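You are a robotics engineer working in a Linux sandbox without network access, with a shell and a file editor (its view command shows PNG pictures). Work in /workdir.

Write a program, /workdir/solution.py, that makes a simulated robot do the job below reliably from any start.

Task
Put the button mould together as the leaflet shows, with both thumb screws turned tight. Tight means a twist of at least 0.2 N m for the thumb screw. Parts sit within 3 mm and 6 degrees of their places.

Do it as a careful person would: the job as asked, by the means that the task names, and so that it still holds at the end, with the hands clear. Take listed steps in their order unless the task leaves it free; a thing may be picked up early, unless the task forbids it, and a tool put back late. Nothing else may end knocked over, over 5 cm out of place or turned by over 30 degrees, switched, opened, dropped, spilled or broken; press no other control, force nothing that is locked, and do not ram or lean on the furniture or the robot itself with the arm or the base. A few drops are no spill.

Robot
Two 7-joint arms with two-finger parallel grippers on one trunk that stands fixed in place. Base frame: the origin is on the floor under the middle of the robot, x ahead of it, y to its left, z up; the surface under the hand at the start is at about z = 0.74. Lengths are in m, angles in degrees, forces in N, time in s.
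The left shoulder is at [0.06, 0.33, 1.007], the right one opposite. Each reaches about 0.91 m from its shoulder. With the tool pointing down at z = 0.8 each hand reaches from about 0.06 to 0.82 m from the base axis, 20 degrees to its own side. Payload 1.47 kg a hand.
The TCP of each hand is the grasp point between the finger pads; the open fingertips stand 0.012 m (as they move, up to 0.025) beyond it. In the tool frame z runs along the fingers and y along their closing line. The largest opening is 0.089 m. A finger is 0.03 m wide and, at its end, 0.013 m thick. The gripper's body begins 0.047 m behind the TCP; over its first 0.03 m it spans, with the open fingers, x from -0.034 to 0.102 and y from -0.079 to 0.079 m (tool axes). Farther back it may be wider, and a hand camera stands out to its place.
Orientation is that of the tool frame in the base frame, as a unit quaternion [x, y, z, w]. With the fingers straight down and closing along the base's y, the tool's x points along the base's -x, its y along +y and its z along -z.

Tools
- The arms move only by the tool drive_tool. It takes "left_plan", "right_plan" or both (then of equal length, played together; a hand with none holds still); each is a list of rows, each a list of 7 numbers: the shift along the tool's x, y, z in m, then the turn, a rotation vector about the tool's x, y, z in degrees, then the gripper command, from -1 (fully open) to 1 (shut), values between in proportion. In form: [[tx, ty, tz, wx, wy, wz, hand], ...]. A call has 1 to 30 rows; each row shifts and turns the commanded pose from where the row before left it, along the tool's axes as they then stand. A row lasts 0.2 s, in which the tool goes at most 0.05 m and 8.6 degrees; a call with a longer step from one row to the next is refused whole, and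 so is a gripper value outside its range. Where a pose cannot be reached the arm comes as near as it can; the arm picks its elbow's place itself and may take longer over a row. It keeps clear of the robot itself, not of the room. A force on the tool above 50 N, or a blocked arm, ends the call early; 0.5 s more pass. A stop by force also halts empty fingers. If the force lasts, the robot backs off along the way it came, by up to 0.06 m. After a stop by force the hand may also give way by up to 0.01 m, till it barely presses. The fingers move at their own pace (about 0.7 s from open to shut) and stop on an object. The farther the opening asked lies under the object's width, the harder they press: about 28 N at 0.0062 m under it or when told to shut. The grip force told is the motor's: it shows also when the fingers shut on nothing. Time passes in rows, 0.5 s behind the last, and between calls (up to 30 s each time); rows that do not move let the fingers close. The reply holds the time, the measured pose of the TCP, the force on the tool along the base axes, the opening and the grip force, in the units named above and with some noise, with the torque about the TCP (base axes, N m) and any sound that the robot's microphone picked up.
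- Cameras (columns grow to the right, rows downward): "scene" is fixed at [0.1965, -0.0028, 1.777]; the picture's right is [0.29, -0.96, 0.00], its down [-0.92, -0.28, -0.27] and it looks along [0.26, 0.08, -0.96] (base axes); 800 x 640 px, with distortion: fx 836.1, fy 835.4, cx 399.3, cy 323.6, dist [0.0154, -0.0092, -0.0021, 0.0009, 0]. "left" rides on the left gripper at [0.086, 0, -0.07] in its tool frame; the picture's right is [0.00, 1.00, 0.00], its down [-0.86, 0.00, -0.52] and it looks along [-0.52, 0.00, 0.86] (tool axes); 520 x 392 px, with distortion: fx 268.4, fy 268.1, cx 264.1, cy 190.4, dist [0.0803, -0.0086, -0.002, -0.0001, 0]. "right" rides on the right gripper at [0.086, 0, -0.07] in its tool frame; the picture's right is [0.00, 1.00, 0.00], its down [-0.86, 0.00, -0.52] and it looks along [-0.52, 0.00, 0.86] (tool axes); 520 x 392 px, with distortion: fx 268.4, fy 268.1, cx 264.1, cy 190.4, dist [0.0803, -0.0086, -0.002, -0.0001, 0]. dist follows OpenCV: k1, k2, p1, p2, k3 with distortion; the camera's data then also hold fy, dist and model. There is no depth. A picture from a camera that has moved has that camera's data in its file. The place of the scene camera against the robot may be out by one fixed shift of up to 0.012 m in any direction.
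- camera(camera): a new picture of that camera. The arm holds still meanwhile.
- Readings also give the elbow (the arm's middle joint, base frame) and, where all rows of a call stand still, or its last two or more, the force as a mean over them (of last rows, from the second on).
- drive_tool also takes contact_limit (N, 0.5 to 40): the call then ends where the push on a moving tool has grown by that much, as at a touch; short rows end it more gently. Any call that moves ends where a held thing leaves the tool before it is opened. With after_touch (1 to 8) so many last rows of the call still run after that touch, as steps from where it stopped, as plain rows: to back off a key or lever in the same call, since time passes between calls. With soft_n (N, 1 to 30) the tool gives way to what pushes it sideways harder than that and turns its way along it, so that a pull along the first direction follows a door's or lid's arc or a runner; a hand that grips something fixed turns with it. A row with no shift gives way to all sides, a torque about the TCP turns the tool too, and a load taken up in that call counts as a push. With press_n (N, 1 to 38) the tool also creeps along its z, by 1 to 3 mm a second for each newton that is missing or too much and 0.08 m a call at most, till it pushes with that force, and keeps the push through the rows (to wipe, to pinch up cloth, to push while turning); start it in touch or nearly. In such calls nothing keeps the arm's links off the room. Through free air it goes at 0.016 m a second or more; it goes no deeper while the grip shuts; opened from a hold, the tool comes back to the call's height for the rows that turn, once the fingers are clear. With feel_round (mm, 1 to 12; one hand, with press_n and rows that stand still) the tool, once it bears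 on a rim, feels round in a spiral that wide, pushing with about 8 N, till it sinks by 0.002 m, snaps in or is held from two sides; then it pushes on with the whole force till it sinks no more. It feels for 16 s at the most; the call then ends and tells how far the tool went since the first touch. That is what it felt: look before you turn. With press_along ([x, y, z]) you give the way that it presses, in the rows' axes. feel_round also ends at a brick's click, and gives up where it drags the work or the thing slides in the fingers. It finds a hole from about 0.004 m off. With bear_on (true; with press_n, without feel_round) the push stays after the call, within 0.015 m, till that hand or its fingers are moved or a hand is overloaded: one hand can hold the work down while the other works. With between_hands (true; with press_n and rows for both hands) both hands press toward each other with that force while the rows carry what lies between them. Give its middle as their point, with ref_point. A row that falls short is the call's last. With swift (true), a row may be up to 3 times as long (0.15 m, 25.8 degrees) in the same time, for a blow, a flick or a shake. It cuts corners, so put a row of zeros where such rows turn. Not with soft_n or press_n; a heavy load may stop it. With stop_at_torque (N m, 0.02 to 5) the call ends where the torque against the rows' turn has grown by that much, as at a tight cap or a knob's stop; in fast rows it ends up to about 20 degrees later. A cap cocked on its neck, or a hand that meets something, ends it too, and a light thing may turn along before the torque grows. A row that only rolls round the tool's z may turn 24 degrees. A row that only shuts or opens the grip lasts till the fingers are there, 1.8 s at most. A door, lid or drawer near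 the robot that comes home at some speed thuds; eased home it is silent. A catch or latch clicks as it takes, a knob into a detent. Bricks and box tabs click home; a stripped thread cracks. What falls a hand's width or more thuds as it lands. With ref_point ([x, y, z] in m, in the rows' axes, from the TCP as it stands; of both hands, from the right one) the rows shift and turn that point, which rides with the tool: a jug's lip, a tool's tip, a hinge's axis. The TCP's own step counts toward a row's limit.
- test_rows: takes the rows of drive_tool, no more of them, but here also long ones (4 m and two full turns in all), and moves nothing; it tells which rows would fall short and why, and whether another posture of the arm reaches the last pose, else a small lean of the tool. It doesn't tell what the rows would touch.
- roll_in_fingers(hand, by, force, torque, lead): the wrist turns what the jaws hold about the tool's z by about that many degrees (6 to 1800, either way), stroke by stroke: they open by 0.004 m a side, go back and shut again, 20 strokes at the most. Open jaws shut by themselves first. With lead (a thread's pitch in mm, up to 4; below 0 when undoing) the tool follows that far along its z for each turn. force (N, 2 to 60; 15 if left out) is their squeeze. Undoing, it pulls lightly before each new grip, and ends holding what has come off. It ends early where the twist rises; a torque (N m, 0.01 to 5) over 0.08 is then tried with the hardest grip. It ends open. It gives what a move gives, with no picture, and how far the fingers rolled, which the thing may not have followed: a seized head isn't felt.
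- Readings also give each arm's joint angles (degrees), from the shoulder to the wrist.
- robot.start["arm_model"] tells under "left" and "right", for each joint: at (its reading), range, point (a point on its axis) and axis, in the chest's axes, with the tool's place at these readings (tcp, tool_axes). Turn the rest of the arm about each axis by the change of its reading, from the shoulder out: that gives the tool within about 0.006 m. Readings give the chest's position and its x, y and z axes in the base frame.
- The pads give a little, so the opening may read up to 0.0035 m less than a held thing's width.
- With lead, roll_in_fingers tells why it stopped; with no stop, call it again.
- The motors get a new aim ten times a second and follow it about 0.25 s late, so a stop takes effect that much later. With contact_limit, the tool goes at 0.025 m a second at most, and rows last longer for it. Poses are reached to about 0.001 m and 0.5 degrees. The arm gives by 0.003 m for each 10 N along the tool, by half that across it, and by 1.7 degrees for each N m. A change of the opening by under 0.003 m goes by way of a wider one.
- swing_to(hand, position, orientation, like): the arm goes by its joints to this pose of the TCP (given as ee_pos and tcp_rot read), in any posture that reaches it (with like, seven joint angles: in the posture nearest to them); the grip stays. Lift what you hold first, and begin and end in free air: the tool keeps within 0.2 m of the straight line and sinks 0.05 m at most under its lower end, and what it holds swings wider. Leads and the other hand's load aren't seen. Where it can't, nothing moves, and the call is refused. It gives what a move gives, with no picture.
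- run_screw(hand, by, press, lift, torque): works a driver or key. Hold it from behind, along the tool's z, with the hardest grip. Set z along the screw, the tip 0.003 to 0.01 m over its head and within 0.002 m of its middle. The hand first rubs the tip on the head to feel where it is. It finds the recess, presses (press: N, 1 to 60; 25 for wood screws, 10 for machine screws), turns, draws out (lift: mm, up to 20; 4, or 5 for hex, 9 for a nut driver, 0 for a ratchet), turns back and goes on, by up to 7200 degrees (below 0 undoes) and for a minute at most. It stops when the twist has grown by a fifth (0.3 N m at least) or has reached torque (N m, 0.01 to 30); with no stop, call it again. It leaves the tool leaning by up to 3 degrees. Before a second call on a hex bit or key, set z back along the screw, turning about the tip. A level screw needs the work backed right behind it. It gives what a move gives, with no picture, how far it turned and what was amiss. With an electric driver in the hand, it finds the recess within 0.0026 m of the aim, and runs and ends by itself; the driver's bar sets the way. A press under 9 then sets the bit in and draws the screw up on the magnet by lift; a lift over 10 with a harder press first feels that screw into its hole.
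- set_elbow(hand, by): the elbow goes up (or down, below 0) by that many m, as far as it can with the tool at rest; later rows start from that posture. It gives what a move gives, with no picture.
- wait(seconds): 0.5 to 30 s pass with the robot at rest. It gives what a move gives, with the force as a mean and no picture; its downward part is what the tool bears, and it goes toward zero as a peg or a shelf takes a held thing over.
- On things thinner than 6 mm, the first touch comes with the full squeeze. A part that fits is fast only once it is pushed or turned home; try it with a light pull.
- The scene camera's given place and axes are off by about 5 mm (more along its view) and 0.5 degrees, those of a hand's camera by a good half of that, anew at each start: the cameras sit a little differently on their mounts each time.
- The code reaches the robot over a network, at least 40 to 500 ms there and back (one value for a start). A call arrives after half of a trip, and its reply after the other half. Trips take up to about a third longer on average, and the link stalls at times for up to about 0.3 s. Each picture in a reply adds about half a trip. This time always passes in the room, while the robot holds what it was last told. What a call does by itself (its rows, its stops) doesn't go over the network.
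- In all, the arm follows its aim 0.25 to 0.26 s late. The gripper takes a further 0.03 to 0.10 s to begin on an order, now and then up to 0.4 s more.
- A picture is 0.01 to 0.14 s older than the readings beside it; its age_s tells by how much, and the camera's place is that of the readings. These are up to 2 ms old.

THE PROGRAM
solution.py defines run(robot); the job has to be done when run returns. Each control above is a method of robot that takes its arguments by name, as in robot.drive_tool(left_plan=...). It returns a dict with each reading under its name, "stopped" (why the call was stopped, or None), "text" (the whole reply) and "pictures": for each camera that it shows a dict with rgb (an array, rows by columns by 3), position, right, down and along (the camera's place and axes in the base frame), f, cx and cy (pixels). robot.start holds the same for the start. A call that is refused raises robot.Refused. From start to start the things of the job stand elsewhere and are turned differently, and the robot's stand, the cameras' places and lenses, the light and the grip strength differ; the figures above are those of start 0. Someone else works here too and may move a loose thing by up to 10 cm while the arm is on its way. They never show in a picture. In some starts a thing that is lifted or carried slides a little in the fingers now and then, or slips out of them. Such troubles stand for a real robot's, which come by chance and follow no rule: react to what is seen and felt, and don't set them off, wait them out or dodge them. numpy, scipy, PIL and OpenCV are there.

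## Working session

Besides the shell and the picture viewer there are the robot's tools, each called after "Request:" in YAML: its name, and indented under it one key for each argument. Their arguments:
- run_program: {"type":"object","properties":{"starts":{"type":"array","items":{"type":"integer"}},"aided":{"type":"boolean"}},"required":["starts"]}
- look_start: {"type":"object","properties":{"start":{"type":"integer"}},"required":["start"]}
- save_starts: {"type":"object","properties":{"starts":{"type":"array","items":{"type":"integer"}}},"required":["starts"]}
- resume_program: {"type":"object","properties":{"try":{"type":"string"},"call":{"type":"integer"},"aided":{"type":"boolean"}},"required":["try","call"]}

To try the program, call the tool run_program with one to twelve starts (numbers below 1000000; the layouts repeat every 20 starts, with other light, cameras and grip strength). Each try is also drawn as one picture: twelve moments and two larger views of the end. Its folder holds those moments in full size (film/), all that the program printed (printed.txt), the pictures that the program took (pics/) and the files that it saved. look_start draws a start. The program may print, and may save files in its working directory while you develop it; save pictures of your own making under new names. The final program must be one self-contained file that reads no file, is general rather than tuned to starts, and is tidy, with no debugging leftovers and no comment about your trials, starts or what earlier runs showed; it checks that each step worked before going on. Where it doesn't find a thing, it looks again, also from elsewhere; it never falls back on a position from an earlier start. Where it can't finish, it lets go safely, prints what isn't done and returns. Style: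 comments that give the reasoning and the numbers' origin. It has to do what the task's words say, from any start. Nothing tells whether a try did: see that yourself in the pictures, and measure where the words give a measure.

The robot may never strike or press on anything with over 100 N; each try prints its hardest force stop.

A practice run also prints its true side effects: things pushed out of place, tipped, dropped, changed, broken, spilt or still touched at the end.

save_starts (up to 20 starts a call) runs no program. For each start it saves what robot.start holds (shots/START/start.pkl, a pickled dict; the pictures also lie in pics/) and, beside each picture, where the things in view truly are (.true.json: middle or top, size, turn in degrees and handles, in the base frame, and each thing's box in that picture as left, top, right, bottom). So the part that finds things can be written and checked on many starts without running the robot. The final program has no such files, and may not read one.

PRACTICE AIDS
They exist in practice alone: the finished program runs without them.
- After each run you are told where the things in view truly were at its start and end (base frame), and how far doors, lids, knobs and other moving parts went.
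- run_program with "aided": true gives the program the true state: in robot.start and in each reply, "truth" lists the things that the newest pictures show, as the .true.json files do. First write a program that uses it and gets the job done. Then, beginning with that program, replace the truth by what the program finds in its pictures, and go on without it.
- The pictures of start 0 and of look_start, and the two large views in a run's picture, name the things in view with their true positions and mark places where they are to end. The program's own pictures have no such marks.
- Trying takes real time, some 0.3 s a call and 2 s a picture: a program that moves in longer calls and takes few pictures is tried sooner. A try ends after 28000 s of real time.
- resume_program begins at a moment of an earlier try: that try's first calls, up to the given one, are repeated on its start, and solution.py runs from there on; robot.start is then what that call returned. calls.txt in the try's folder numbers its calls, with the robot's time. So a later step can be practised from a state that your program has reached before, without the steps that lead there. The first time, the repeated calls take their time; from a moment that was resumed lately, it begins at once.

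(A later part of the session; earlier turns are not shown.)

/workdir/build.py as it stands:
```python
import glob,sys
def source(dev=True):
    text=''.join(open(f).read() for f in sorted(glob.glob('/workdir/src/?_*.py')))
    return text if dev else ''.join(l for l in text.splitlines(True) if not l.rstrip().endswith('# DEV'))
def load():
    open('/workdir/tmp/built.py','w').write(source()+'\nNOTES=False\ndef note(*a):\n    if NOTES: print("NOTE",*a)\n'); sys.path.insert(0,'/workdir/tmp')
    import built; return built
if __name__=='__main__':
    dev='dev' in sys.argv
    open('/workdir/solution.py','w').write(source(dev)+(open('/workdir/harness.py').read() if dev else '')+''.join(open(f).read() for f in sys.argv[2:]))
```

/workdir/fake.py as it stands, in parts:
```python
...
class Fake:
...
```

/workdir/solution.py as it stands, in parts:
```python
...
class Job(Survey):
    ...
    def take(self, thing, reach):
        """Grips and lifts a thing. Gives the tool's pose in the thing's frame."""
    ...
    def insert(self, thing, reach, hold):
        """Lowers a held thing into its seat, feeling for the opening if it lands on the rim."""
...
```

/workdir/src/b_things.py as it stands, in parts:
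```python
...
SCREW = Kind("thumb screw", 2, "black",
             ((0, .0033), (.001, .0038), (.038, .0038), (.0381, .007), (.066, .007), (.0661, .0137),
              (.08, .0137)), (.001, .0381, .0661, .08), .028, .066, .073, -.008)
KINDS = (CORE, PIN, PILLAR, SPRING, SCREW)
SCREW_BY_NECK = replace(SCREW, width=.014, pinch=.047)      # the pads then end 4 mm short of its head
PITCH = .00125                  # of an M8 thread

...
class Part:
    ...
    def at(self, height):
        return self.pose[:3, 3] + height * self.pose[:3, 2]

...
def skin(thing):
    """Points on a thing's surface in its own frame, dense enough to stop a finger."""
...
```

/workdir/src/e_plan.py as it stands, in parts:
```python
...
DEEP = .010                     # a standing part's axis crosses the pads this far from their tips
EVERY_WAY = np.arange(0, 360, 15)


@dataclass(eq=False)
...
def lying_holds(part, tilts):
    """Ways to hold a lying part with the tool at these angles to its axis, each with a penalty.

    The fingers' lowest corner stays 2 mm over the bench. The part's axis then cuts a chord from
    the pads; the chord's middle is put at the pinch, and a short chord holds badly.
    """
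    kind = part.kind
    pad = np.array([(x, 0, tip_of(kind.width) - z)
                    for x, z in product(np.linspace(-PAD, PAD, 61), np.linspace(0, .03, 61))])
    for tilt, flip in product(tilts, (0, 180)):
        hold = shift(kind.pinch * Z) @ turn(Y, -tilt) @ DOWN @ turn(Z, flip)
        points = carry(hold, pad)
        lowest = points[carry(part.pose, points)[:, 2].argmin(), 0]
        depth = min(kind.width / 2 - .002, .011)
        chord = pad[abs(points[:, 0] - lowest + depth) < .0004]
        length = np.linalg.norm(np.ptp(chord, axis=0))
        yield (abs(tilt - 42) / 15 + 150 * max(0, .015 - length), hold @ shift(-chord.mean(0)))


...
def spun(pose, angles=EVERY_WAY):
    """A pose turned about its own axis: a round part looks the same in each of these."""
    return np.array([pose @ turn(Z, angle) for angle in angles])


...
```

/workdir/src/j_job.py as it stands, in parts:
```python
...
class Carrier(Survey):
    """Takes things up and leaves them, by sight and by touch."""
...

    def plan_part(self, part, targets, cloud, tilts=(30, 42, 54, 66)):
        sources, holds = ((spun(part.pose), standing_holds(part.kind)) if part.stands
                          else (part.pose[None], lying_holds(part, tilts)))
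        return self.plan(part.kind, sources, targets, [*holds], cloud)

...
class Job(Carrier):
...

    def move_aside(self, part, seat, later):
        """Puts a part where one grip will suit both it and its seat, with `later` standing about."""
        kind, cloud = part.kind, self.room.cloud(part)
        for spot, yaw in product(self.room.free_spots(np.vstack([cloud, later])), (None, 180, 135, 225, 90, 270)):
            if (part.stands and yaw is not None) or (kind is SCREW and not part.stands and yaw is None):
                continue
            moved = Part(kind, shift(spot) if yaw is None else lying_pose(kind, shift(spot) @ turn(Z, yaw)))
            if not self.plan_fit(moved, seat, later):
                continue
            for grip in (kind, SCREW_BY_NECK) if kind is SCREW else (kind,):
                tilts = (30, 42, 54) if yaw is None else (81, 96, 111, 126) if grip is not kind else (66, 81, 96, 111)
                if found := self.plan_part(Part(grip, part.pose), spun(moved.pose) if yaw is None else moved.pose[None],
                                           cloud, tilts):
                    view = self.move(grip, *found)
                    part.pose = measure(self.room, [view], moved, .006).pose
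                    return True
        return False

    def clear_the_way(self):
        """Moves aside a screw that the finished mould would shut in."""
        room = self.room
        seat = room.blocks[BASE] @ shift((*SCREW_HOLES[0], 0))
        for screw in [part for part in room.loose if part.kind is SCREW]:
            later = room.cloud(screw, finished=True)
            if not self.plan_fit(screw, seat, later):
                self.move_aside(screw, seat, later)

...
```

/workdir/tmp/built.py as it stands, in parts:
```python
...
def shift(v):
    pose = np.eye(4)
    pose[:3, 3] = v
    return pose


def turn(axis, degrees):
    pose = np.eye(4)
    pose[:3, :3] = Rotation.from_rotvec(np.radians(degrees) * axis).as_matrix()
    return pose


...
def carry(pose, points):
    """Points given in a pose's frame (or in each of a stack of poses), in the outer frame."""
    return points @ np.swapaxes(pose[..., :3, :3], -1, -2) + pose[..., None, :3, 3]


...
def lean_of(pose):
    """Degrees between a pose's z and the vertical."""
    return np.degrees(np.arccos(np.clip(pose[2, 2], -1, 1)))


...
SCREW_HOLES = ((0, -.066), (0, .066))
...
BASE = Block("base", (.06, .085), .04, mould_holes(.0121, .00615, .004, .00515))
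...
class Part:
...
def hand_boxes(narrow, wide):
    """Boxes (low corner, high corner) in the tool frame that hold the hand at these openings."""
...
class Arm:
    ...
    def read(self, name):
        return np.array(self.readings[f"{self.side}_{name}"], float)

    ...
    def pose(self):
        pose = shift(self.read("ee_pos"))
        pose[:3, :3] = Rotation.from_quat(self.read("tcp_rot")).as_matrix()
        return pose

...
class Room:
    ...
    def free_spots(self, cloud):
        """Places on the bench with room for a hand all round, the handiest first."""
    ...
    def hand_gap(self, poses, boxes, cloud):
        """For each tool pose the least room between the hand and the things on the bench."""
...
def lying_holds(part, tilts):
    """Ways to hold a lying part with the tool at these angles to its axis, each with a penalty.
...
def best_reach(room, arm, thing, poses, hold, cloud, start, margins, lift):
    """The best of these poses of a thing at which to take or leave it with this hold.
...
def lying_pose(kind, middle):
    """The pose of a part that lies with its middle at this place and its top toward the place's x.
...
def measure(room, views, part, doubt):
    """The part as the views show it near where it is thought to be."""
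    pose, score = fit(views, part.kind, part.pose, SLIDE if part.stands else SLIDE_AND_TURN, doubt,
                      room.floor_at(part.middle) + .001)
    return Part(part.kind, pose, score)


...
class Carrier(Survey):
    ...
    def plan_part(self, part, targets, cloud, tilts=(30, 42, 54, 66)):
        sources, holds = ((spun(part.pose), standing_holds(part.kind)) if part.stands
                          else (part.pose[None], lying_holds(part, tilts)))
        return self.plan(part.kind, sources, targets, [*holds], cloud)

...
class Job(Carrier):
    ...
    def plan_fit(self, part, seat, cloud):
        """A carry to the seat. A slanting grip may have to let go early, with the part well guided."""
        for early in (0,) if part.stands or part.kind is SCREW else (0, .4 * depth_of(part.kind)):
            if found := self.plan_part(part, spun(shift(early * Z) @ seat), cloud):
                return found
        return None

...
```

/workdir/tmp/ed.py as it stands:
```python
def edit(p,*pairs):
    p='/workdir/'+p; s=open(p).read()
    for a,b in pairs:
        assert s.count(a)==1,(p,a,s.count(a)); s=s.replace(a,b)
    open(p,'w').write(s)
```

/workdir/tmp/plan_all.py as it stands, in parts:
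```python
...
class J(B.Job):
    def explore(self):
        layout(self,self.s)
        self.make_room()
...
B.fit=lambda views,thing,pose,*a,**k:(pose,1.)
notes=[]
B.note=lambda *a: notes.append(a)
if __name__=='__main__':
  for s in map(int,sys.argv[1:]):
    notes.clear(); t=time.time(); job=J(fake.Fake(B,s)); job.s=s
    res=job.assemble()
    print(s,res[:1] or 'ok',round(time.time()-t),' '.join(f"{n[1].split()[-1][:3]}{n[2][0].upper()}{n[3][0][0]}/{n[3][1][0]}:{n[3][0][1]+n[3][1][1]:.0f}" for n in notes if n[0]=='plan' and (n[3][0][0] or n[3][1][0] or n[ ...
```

View /workdir/tmp/a.png

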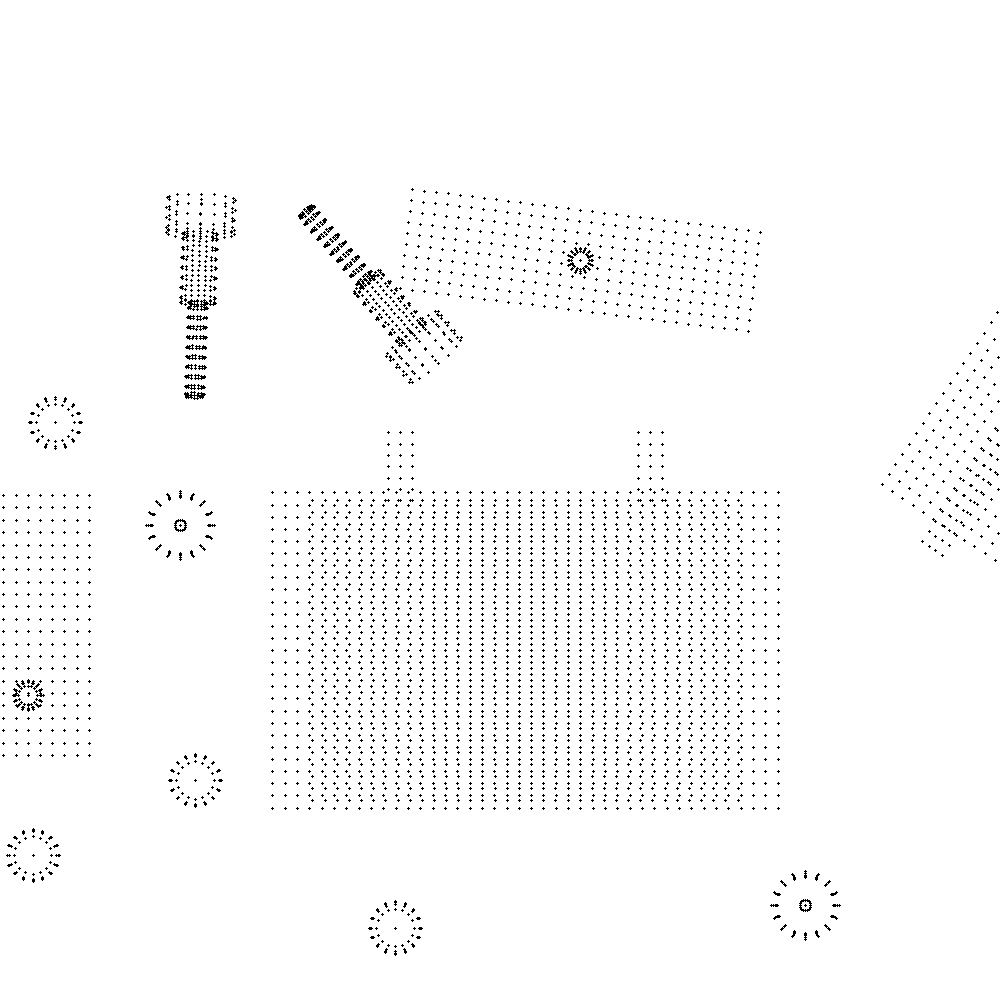

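```bash
cd /workdir; python3 - <<'E'
import sys; sys.path.insert(0,'tmp')
from ed import edit
edit('src/b_things.py',('''SCREW_BY_NECK = replace(SCREW, width=.014, pinch=.047)      # the pads then end 4 mm short of its head
''','''# Where there is no room at a screw's head, it is moved by its neck or by its thread.
SCREW_GRIPS = (SCREW, replace(SCREW, width=.014, pinch=.047), replace(SCREW, width=.0076, pinch=.021))
'''))
edit('src/e_plan.py',('''    The fingers' lowest corner stays 2 mm over the bench. The part's axis then cuts a chord from
    the pads; the chord's middle is put at the pinch, and a short chord holds badly.
    """
    kind = part.kind
''','''    The fingers' lowest corner stays 2 mm over the bench. The part then lies along a chord of the
    pads; the chord's middle is put at the pinch, and a short chord holds badly.
    """
    kind = part.kind
    depth = min(part.at(kind.pinch)[2] - carry(part.pose, skin(kind))[:, 2].min() - .002, .011)
'''),('''        points = carry(hold, pad)
        lowest = points[carry(part.pose, points)[:, 2].argmin(), 0]
        depth = min(kind.width / 2 - .002, .011)
        chord = pad[abs(points[:, 0] - lowest + depth) < .0004]
''','''        heights = carry(part.pose @ hold, pad)[:, 2]
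        chord = pad[abs(heights - heights.min() - depth) < .0004]
'''))
edit('src/j_job.py',("for grip in (kind, SCREW_BY_NECK) if kind is SCREW else (kind,):","for grip in SCREW_GRIPS if kind is SCREW else (kind,):"))
edit('tmp/plan_all.py',("notes=[]\n","""notes=[]
_move=B.Carrier.move
def move(self,thing,take,leave,depth=0.):
    notes.append(('move',f"{thing.name.split()[-1][:3]}{thing.width*1000:.0f}{take.arm.side[0].upper()}{180-lean_of(take.low):.0f}/{180-lean_of(leave.low):.0f}:{take.cost+leave.cost:.0f}"+('' if depth else '*'),180-lean_of(take.low)>1 or take.cost+leave.cost>3 or not depth)); return _move(self,thing,take,leave,depth)
B.Carrier.move=move
"""))
s=open('tmp/plan_all.py').read()
s=s[:s.index("    print(s,res")]+"    print(s,res[:1] or 'ok',round(time.time()-t),' '.join(n[1] for n in notes if n[0]=='move' and n[2]),flush=True)\n"
open('tmp/plan_all.py','w').write(s)
E
(OMP_NUM_THREADS=1 timeout 560 python3 tmp/plan_all.py 12 6 9 0 1 2 3 4 5 7 > tmp/p0.txt 2>&1 &  sleep 3; OMP_NUM_THREADS=1 timeout 560 python3 tmp/plan_all.py 14 15 16 11 17 8 10 13 18 19 > tmp/p1.txt 2>&1; wait); cat tmp/p0.txt tmp/p1.txt
```

```text
While fitting thumb screw 2: no thumb screw is within reach.
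While fitting thumb screw 2: no thumb screw is within reach.
While fitting thumb screw 2: no thumb screw is within reach.
While fitting thumb screw 2: no thumb screw is within reach.
12 ['fitting thumb screw 2'] 415 cor27L15/15:1 scr28L15/66:2
6 ok 34 scr28R15/15:1* cor27L15/15:1 cor27L30/30:1 pil12L15/15:1 scr28R15/66:1 scr28L15/66:3
9 ok 46 scr14R0/0:3* scr14R15/15:2* cor27L15/15:2 pil12L15/15:1 pil12L15/15:1 pil12L15/15:1 spr21L30/30:4 scr28L15/66:1 scr28R15/66:1
0 ok 40 cor27L15/15:2 scr28L27/54:2 scr28R27/54:2
14 ok 48 scr28R15/15:4* scr28L15/15:4* cor27L15/15:3 cor27L0/0:4 scr28R15/66:3 scr28R27/54:2
15 ok 34 scr14R0/0:2* cor27L15/15:0 cor27L15/15:0 pin10L15/15:2 spr21L15/15:2 scr28R27/54:2 scr28R27/54:2
16 ok 32 scr14R0/0:2* cor27L15/15:1 cor27L15/15:2 spr21L15/15:2 scr28L27/54:2 scr28R15/66:2
11 ok 32 cor27L15/15:1 spr21L0/0:3 scr28L15/66:2 scr28R15/66:1
17 ok 35 spr21L15/15:4 spr21L15/15:3 scr28R15/66:2 scr28L27/54:2
8 ok 32 spr21L15/15:1 scr28L15/66:2 scr28R15/66:2
10 ok 34 cor27L15/15:2 cor27L15/15:1 spr21L15/15:3 spr21L15/15:2 spr21L15/15:2 scr28L27/54:2 scr28L27/54:2
13 ok 38 scr28L27/54:2 scr28R27/54:3
18 ok 39 scr28R30/30:3* cor27L15/15:1 scr28L27/54:4 scr28R15/66:1
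19 ok 30 cor27L15/15:1 scr28L27/54:2 scr28R15/66:1
```

```bash
cd /workdir; cat > tmp/t31.py <<'E'
import sys; sys.path.insert(0,'/workdir'); sys.path.insert(0,'/workdir/tmp')
from plan_all import *
s=int(sys.argv[1]); job=J(fake.Fake(B,s)); job.s=s; job.explore(); room=job.room
sc=[p for p in room.loose if p.kind is SCREW][int(sys.argv[2])]
cloud=room.cloud(sc)
for kind in (replace(SCREW,width=.0076,pinch=p) for p in (.021,.018,.015)):
    part=Part(kind,sc.pose)
    tilts=(66,74,81,88,96)
    for (pen,hold),t in zip(lying_holds(part,tilts),np.repeat(tilts,2)):
        low=(sc.pose@hold)[None]
        print(kind.width,kind.pinch,t,round(pen,1),[float(round(1000*room.hand_gap(low,hand_boxes(kind.width,kind.width+2*m),cloud)[0],1)) for m in (.011,.007,.004)],[ (lambda r: r and float(round(r.cost,1)))(best_reach(room,a,kind,sc.pose[None],hold,cloud,a.joints,(.011,.007,.004),.1)) for a in job.arms])
later=room.cloud(sc,finished=True); seat=room.blocks[BASE]@shift((*SCREW_HOLES[0],0))
for spot in room.free_spots(np.vstack([cloud,later])):
    print(spot,[bool(job.plan_fit(Part(SCREW,lying_pose(SCREW,shift(spot)@turn(Z,yaw))),seat,later)) for yaw in (180,135,225,90,270)],[bool(job.plan_part(Part(SCREW_GRIPS[2],sc.pose),lying_pose(SCREW,shift(spot)@turn(Z,yaw))[None],cloud,(81,))) for yaw in (180,135,225,90,270)])
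E
python3 tmp/t31.py 12 0
```

```text
0.0076 0.021 66 1.6 [0.0, 0.0, 0.0] [None, None]
0.0076 0.021 66 1.6 [0.0, 0.0, 0.0] [None, None]
0.0076 0.021 74 2.1 [0.0, 0.0, 0.0] [None, None]
0.0076 0.021 74 2.1 [0.0, 0.0, 0.0] [None, None]
0.0076 0.021 81 2.6 [0.0, 0.5, 0.9] [None, None]
0.0076 0.021 81 2.6 [0.0, 0.5, 0.9] [None, None]
0.0076 0.021 88 3.1 [0.0, 1.0, 1.8] [3.5, None]
0.0076 0.021 88 3.1 [0.0, 1.0, 1.8] [3.5, None]
0.0076 0.021 96 3.6 [0.0, 0.0, 0.7] [None, None]
0.0076 0.021 96 3.6 [0.0, 0.0, 0.7] [None, None]
0.0076 0.018 66 1.6 [0.0, 0.5, 0.8] [None, None]
0.0076 0.018 66 1.6 [0.0, 0.5, 0.8] [None, None]
0.0076 0.018 74 2.1 [0.0, 0.0, 0.7] [None, None]
0.0076 0.018 74 2.1 [0.0, 0.0, 0.7] [None, None]
0.0076 0.018 81 2.6 [0.0, 1.0, 2.9] [2.8, 3.2]
0.0076 0.018 81 2.6 [0.0, 1.0, 2.9] [2.9, None]
0.0076 0.018 88 3.1 [0.3, 2.1, 4.4] [2.3, None]
0.0076 0.018 88 3.1 [0.3, 2.1, 4.4] [2.2, None]
0.0076 0.018 96 3.6 [0.0, 1.0, 1.5] [4.4, None]
0.0076 0.018 96 3.6 [0.0, 1.0, 1.5] [3.7, None]
0.0076 0.015 66 1.6 [0.3, 1.5, 4.1] [2.3, 2.2]
0.0076 0.015 66 1.6 [0.3, 1.5, 4.1] [2.4, 3.2]
0.0076 0.015 74 2.1 [0.0, 1.0, 2.1] [3.3, 3.3]
0.0076 0.015 74 2.1 [0.0, 1.0, 2.1] [3.4, 4.7]
0.0076 0.015 81 2.6 [0.3, 1.8, 4.2] [2.1, None]
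0.0076 0.015 81 2.6 [0.3, 1.8, 4.2] [2.2, None]
0.0076 0.015 88 3.1 [2.1, 4.8, 4.8] [1.9, None]
0.0076 0.015 88 3.1 [2.1, 4.8, 4.8] [1.6, None]
0.0076 0.015 96 3.6 [0.3, 1.2, 3.6] [3.4, None]
0.0076 0.015 96 3.6 [0.3, 1.2, 3.6] [2.7, None]
[ 0.4  -0.33  0.74] [False, True, True, True, False] [False, False, False, False, False]
[ 0.38 -0.15  0.74] [True, True, True, True, True] [False, False, False, False, False]
[ 0.62 -0.29  0.74] [True, True, True, True, True] [False, False, False, False, False]
[ 0.58 -0.35  0.74] [True, True, False, True, False] [False, False, False, False, False]
[ 0.66 -0.35  0.74] [True, True, False, True, False] [False, False, False, False, False]
```

```bash
cd /workdir; python3 - <<'E'
import sys; sys.path.insert(0,'tmp')
from ed import edit
edit('src/b_things.py',("pinch=.021","pinch=.015"))
s=open('src/j_job.py').read()
a=s.index("    def move_aside("); b=s.index("    def clear_the_way(")
s=s[:a]+'''    def move_aside(self, part, seat, later):
        """Puts a part where one grip will suit both it and its seat, with `later` standing about."""
        kind, cloud = part.kind, self.room.cloud(part)
        # A lying part is stood up if it can stand, and else laid down with its top to the robot.
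        yaws = [None] * (part.stands or kind is not SCREW) + [180, 135, 225, 90, 270] * (not part.stands)
        for grip in SCREW_GRIPS if kind is SCREW and not part.stands else (kind,):
            taken = Part(grip, part.pose)
            steep = (66, 81, 96, 111) if grip is kind else (81, 89, 97, 111)    # the head is in the way at 66
            if not self.plan_part(taken, part.pose[None], cloud, SLANTS + steep):
                continue
            for spot, yaw in product(self.room.free_spots(np.vstack([cloud, later])), yaws):
                moved = Part(kind, shift(spot) if yaw is None else lying_pose(kind, shift(spot) @ turn(Z, yaw)))
                found = (self.plan_part(taken, spun(moved.pose), cloud) if yaw is None
                         else self.plan_part(taken, moved.pose[None], cloud, steep))
                if found and self.plan_fit(moved, seat, later):
                    view = self.move(grip, *found)
                    part.pose = measure(self.room, [view], moved, .006).pose
                    return True
        return False

'''+s[b:]
s=s.replace("tilts=(30, 42, 54, 66)","tilts=SLANTS")
open('src/j_job.py','w').write(s)
edit('src/e_plan.py',("EVERY_WAY = np.arange(0, 360, 15)\n","EVERY_WAY = np.arange(0, 360, 15)\nSLANTS = (30, 42, 54, 66)       # of the tool to a lying part; it then leans as much to hold it upright\n"))
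E
(OMP_NUM_THREADS=1 timeout 560 python3 tmp/plan_all.py 12 6 9 2 3 4 5 7 1 > tmp/p0.txt 2>&1 &  sleep 3; OMP_NUM_THREADS=1 timeout 560 python3 tmp/plan_all.py 14 15 16 18 > tmp/p1.txt 2>&1; wait); cat tmp/p0.txt tmp/p1.txt
```

```text
12 ok 49 scr8L0/0:3* cor27L15/15:1 scr28L15/66:2 scr28R15/66:2
6 ok 39 scr28R15/15:1* cor27L15/15:1 cor27L30/30:1 pil12L15/15:1 scr28R15/66:1 scr28L15/66:3
9 ok 52 scr14R0/0:3* scr14R8/8:2* cor27L15/15:2 pil12L15/15:1 pil12L15/15:1 pil12L15/15:1 spr21L30/30:4 scr28L15/66:1 scr28R15/66:1
2 ok 38 scr28R15/15:1* cor27L15/15:1 spr21L15/15:3 spr21L15/15:2 scr28L15/66:1 scr28R15/66:1
3 ok 30 spr21L15/15:2 scr28L27/54:2 scr28L27/54:2
4 ok 30 cor27L30/30:0 spr21L15/15:1 scr28L27/54:2 scr28R15/66:1
5 ok 32 cor27L15/15:0 spr21L15/15:1 scr28L27/54:2 scr28L27/54:2
7 ok 36 cor27L15/15:1 scr28L27/54:2 scr28R27/54:2
1 ok 33 spr21L15/15:2 scr28L27/54:2 scr28R27/54:2
14 ok 59 scr28R15/15:4* scr28L15/15:4* cor27L15/15:3 cor27L0/0:4 scr28R15/66:3 scr28R27/54:2
15 ok 45 scr14R0/0:2* cor27L15/15:0 cor27L15/15:0 pin10L15/15:2 spr21L15/15:2 scr28R27/54:2 scr28R27/54:2
16 ok 38 scr14R0/0:2* cor27L15/15:1 cor27L15/15:2 spr21L15/15:2 scr28L27/54:2 scr28R15/66:2
18 ok 38 scr28R30/30:3* cor27L15/15:1 scr28L27/54:4 scr28R15/66:1
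```

```bash
cd /workdir; python3 build.py dev; python3 -m pyflakes solution.py 2>&1 | head
```

```text
python3.13: No module named pyflakes
```

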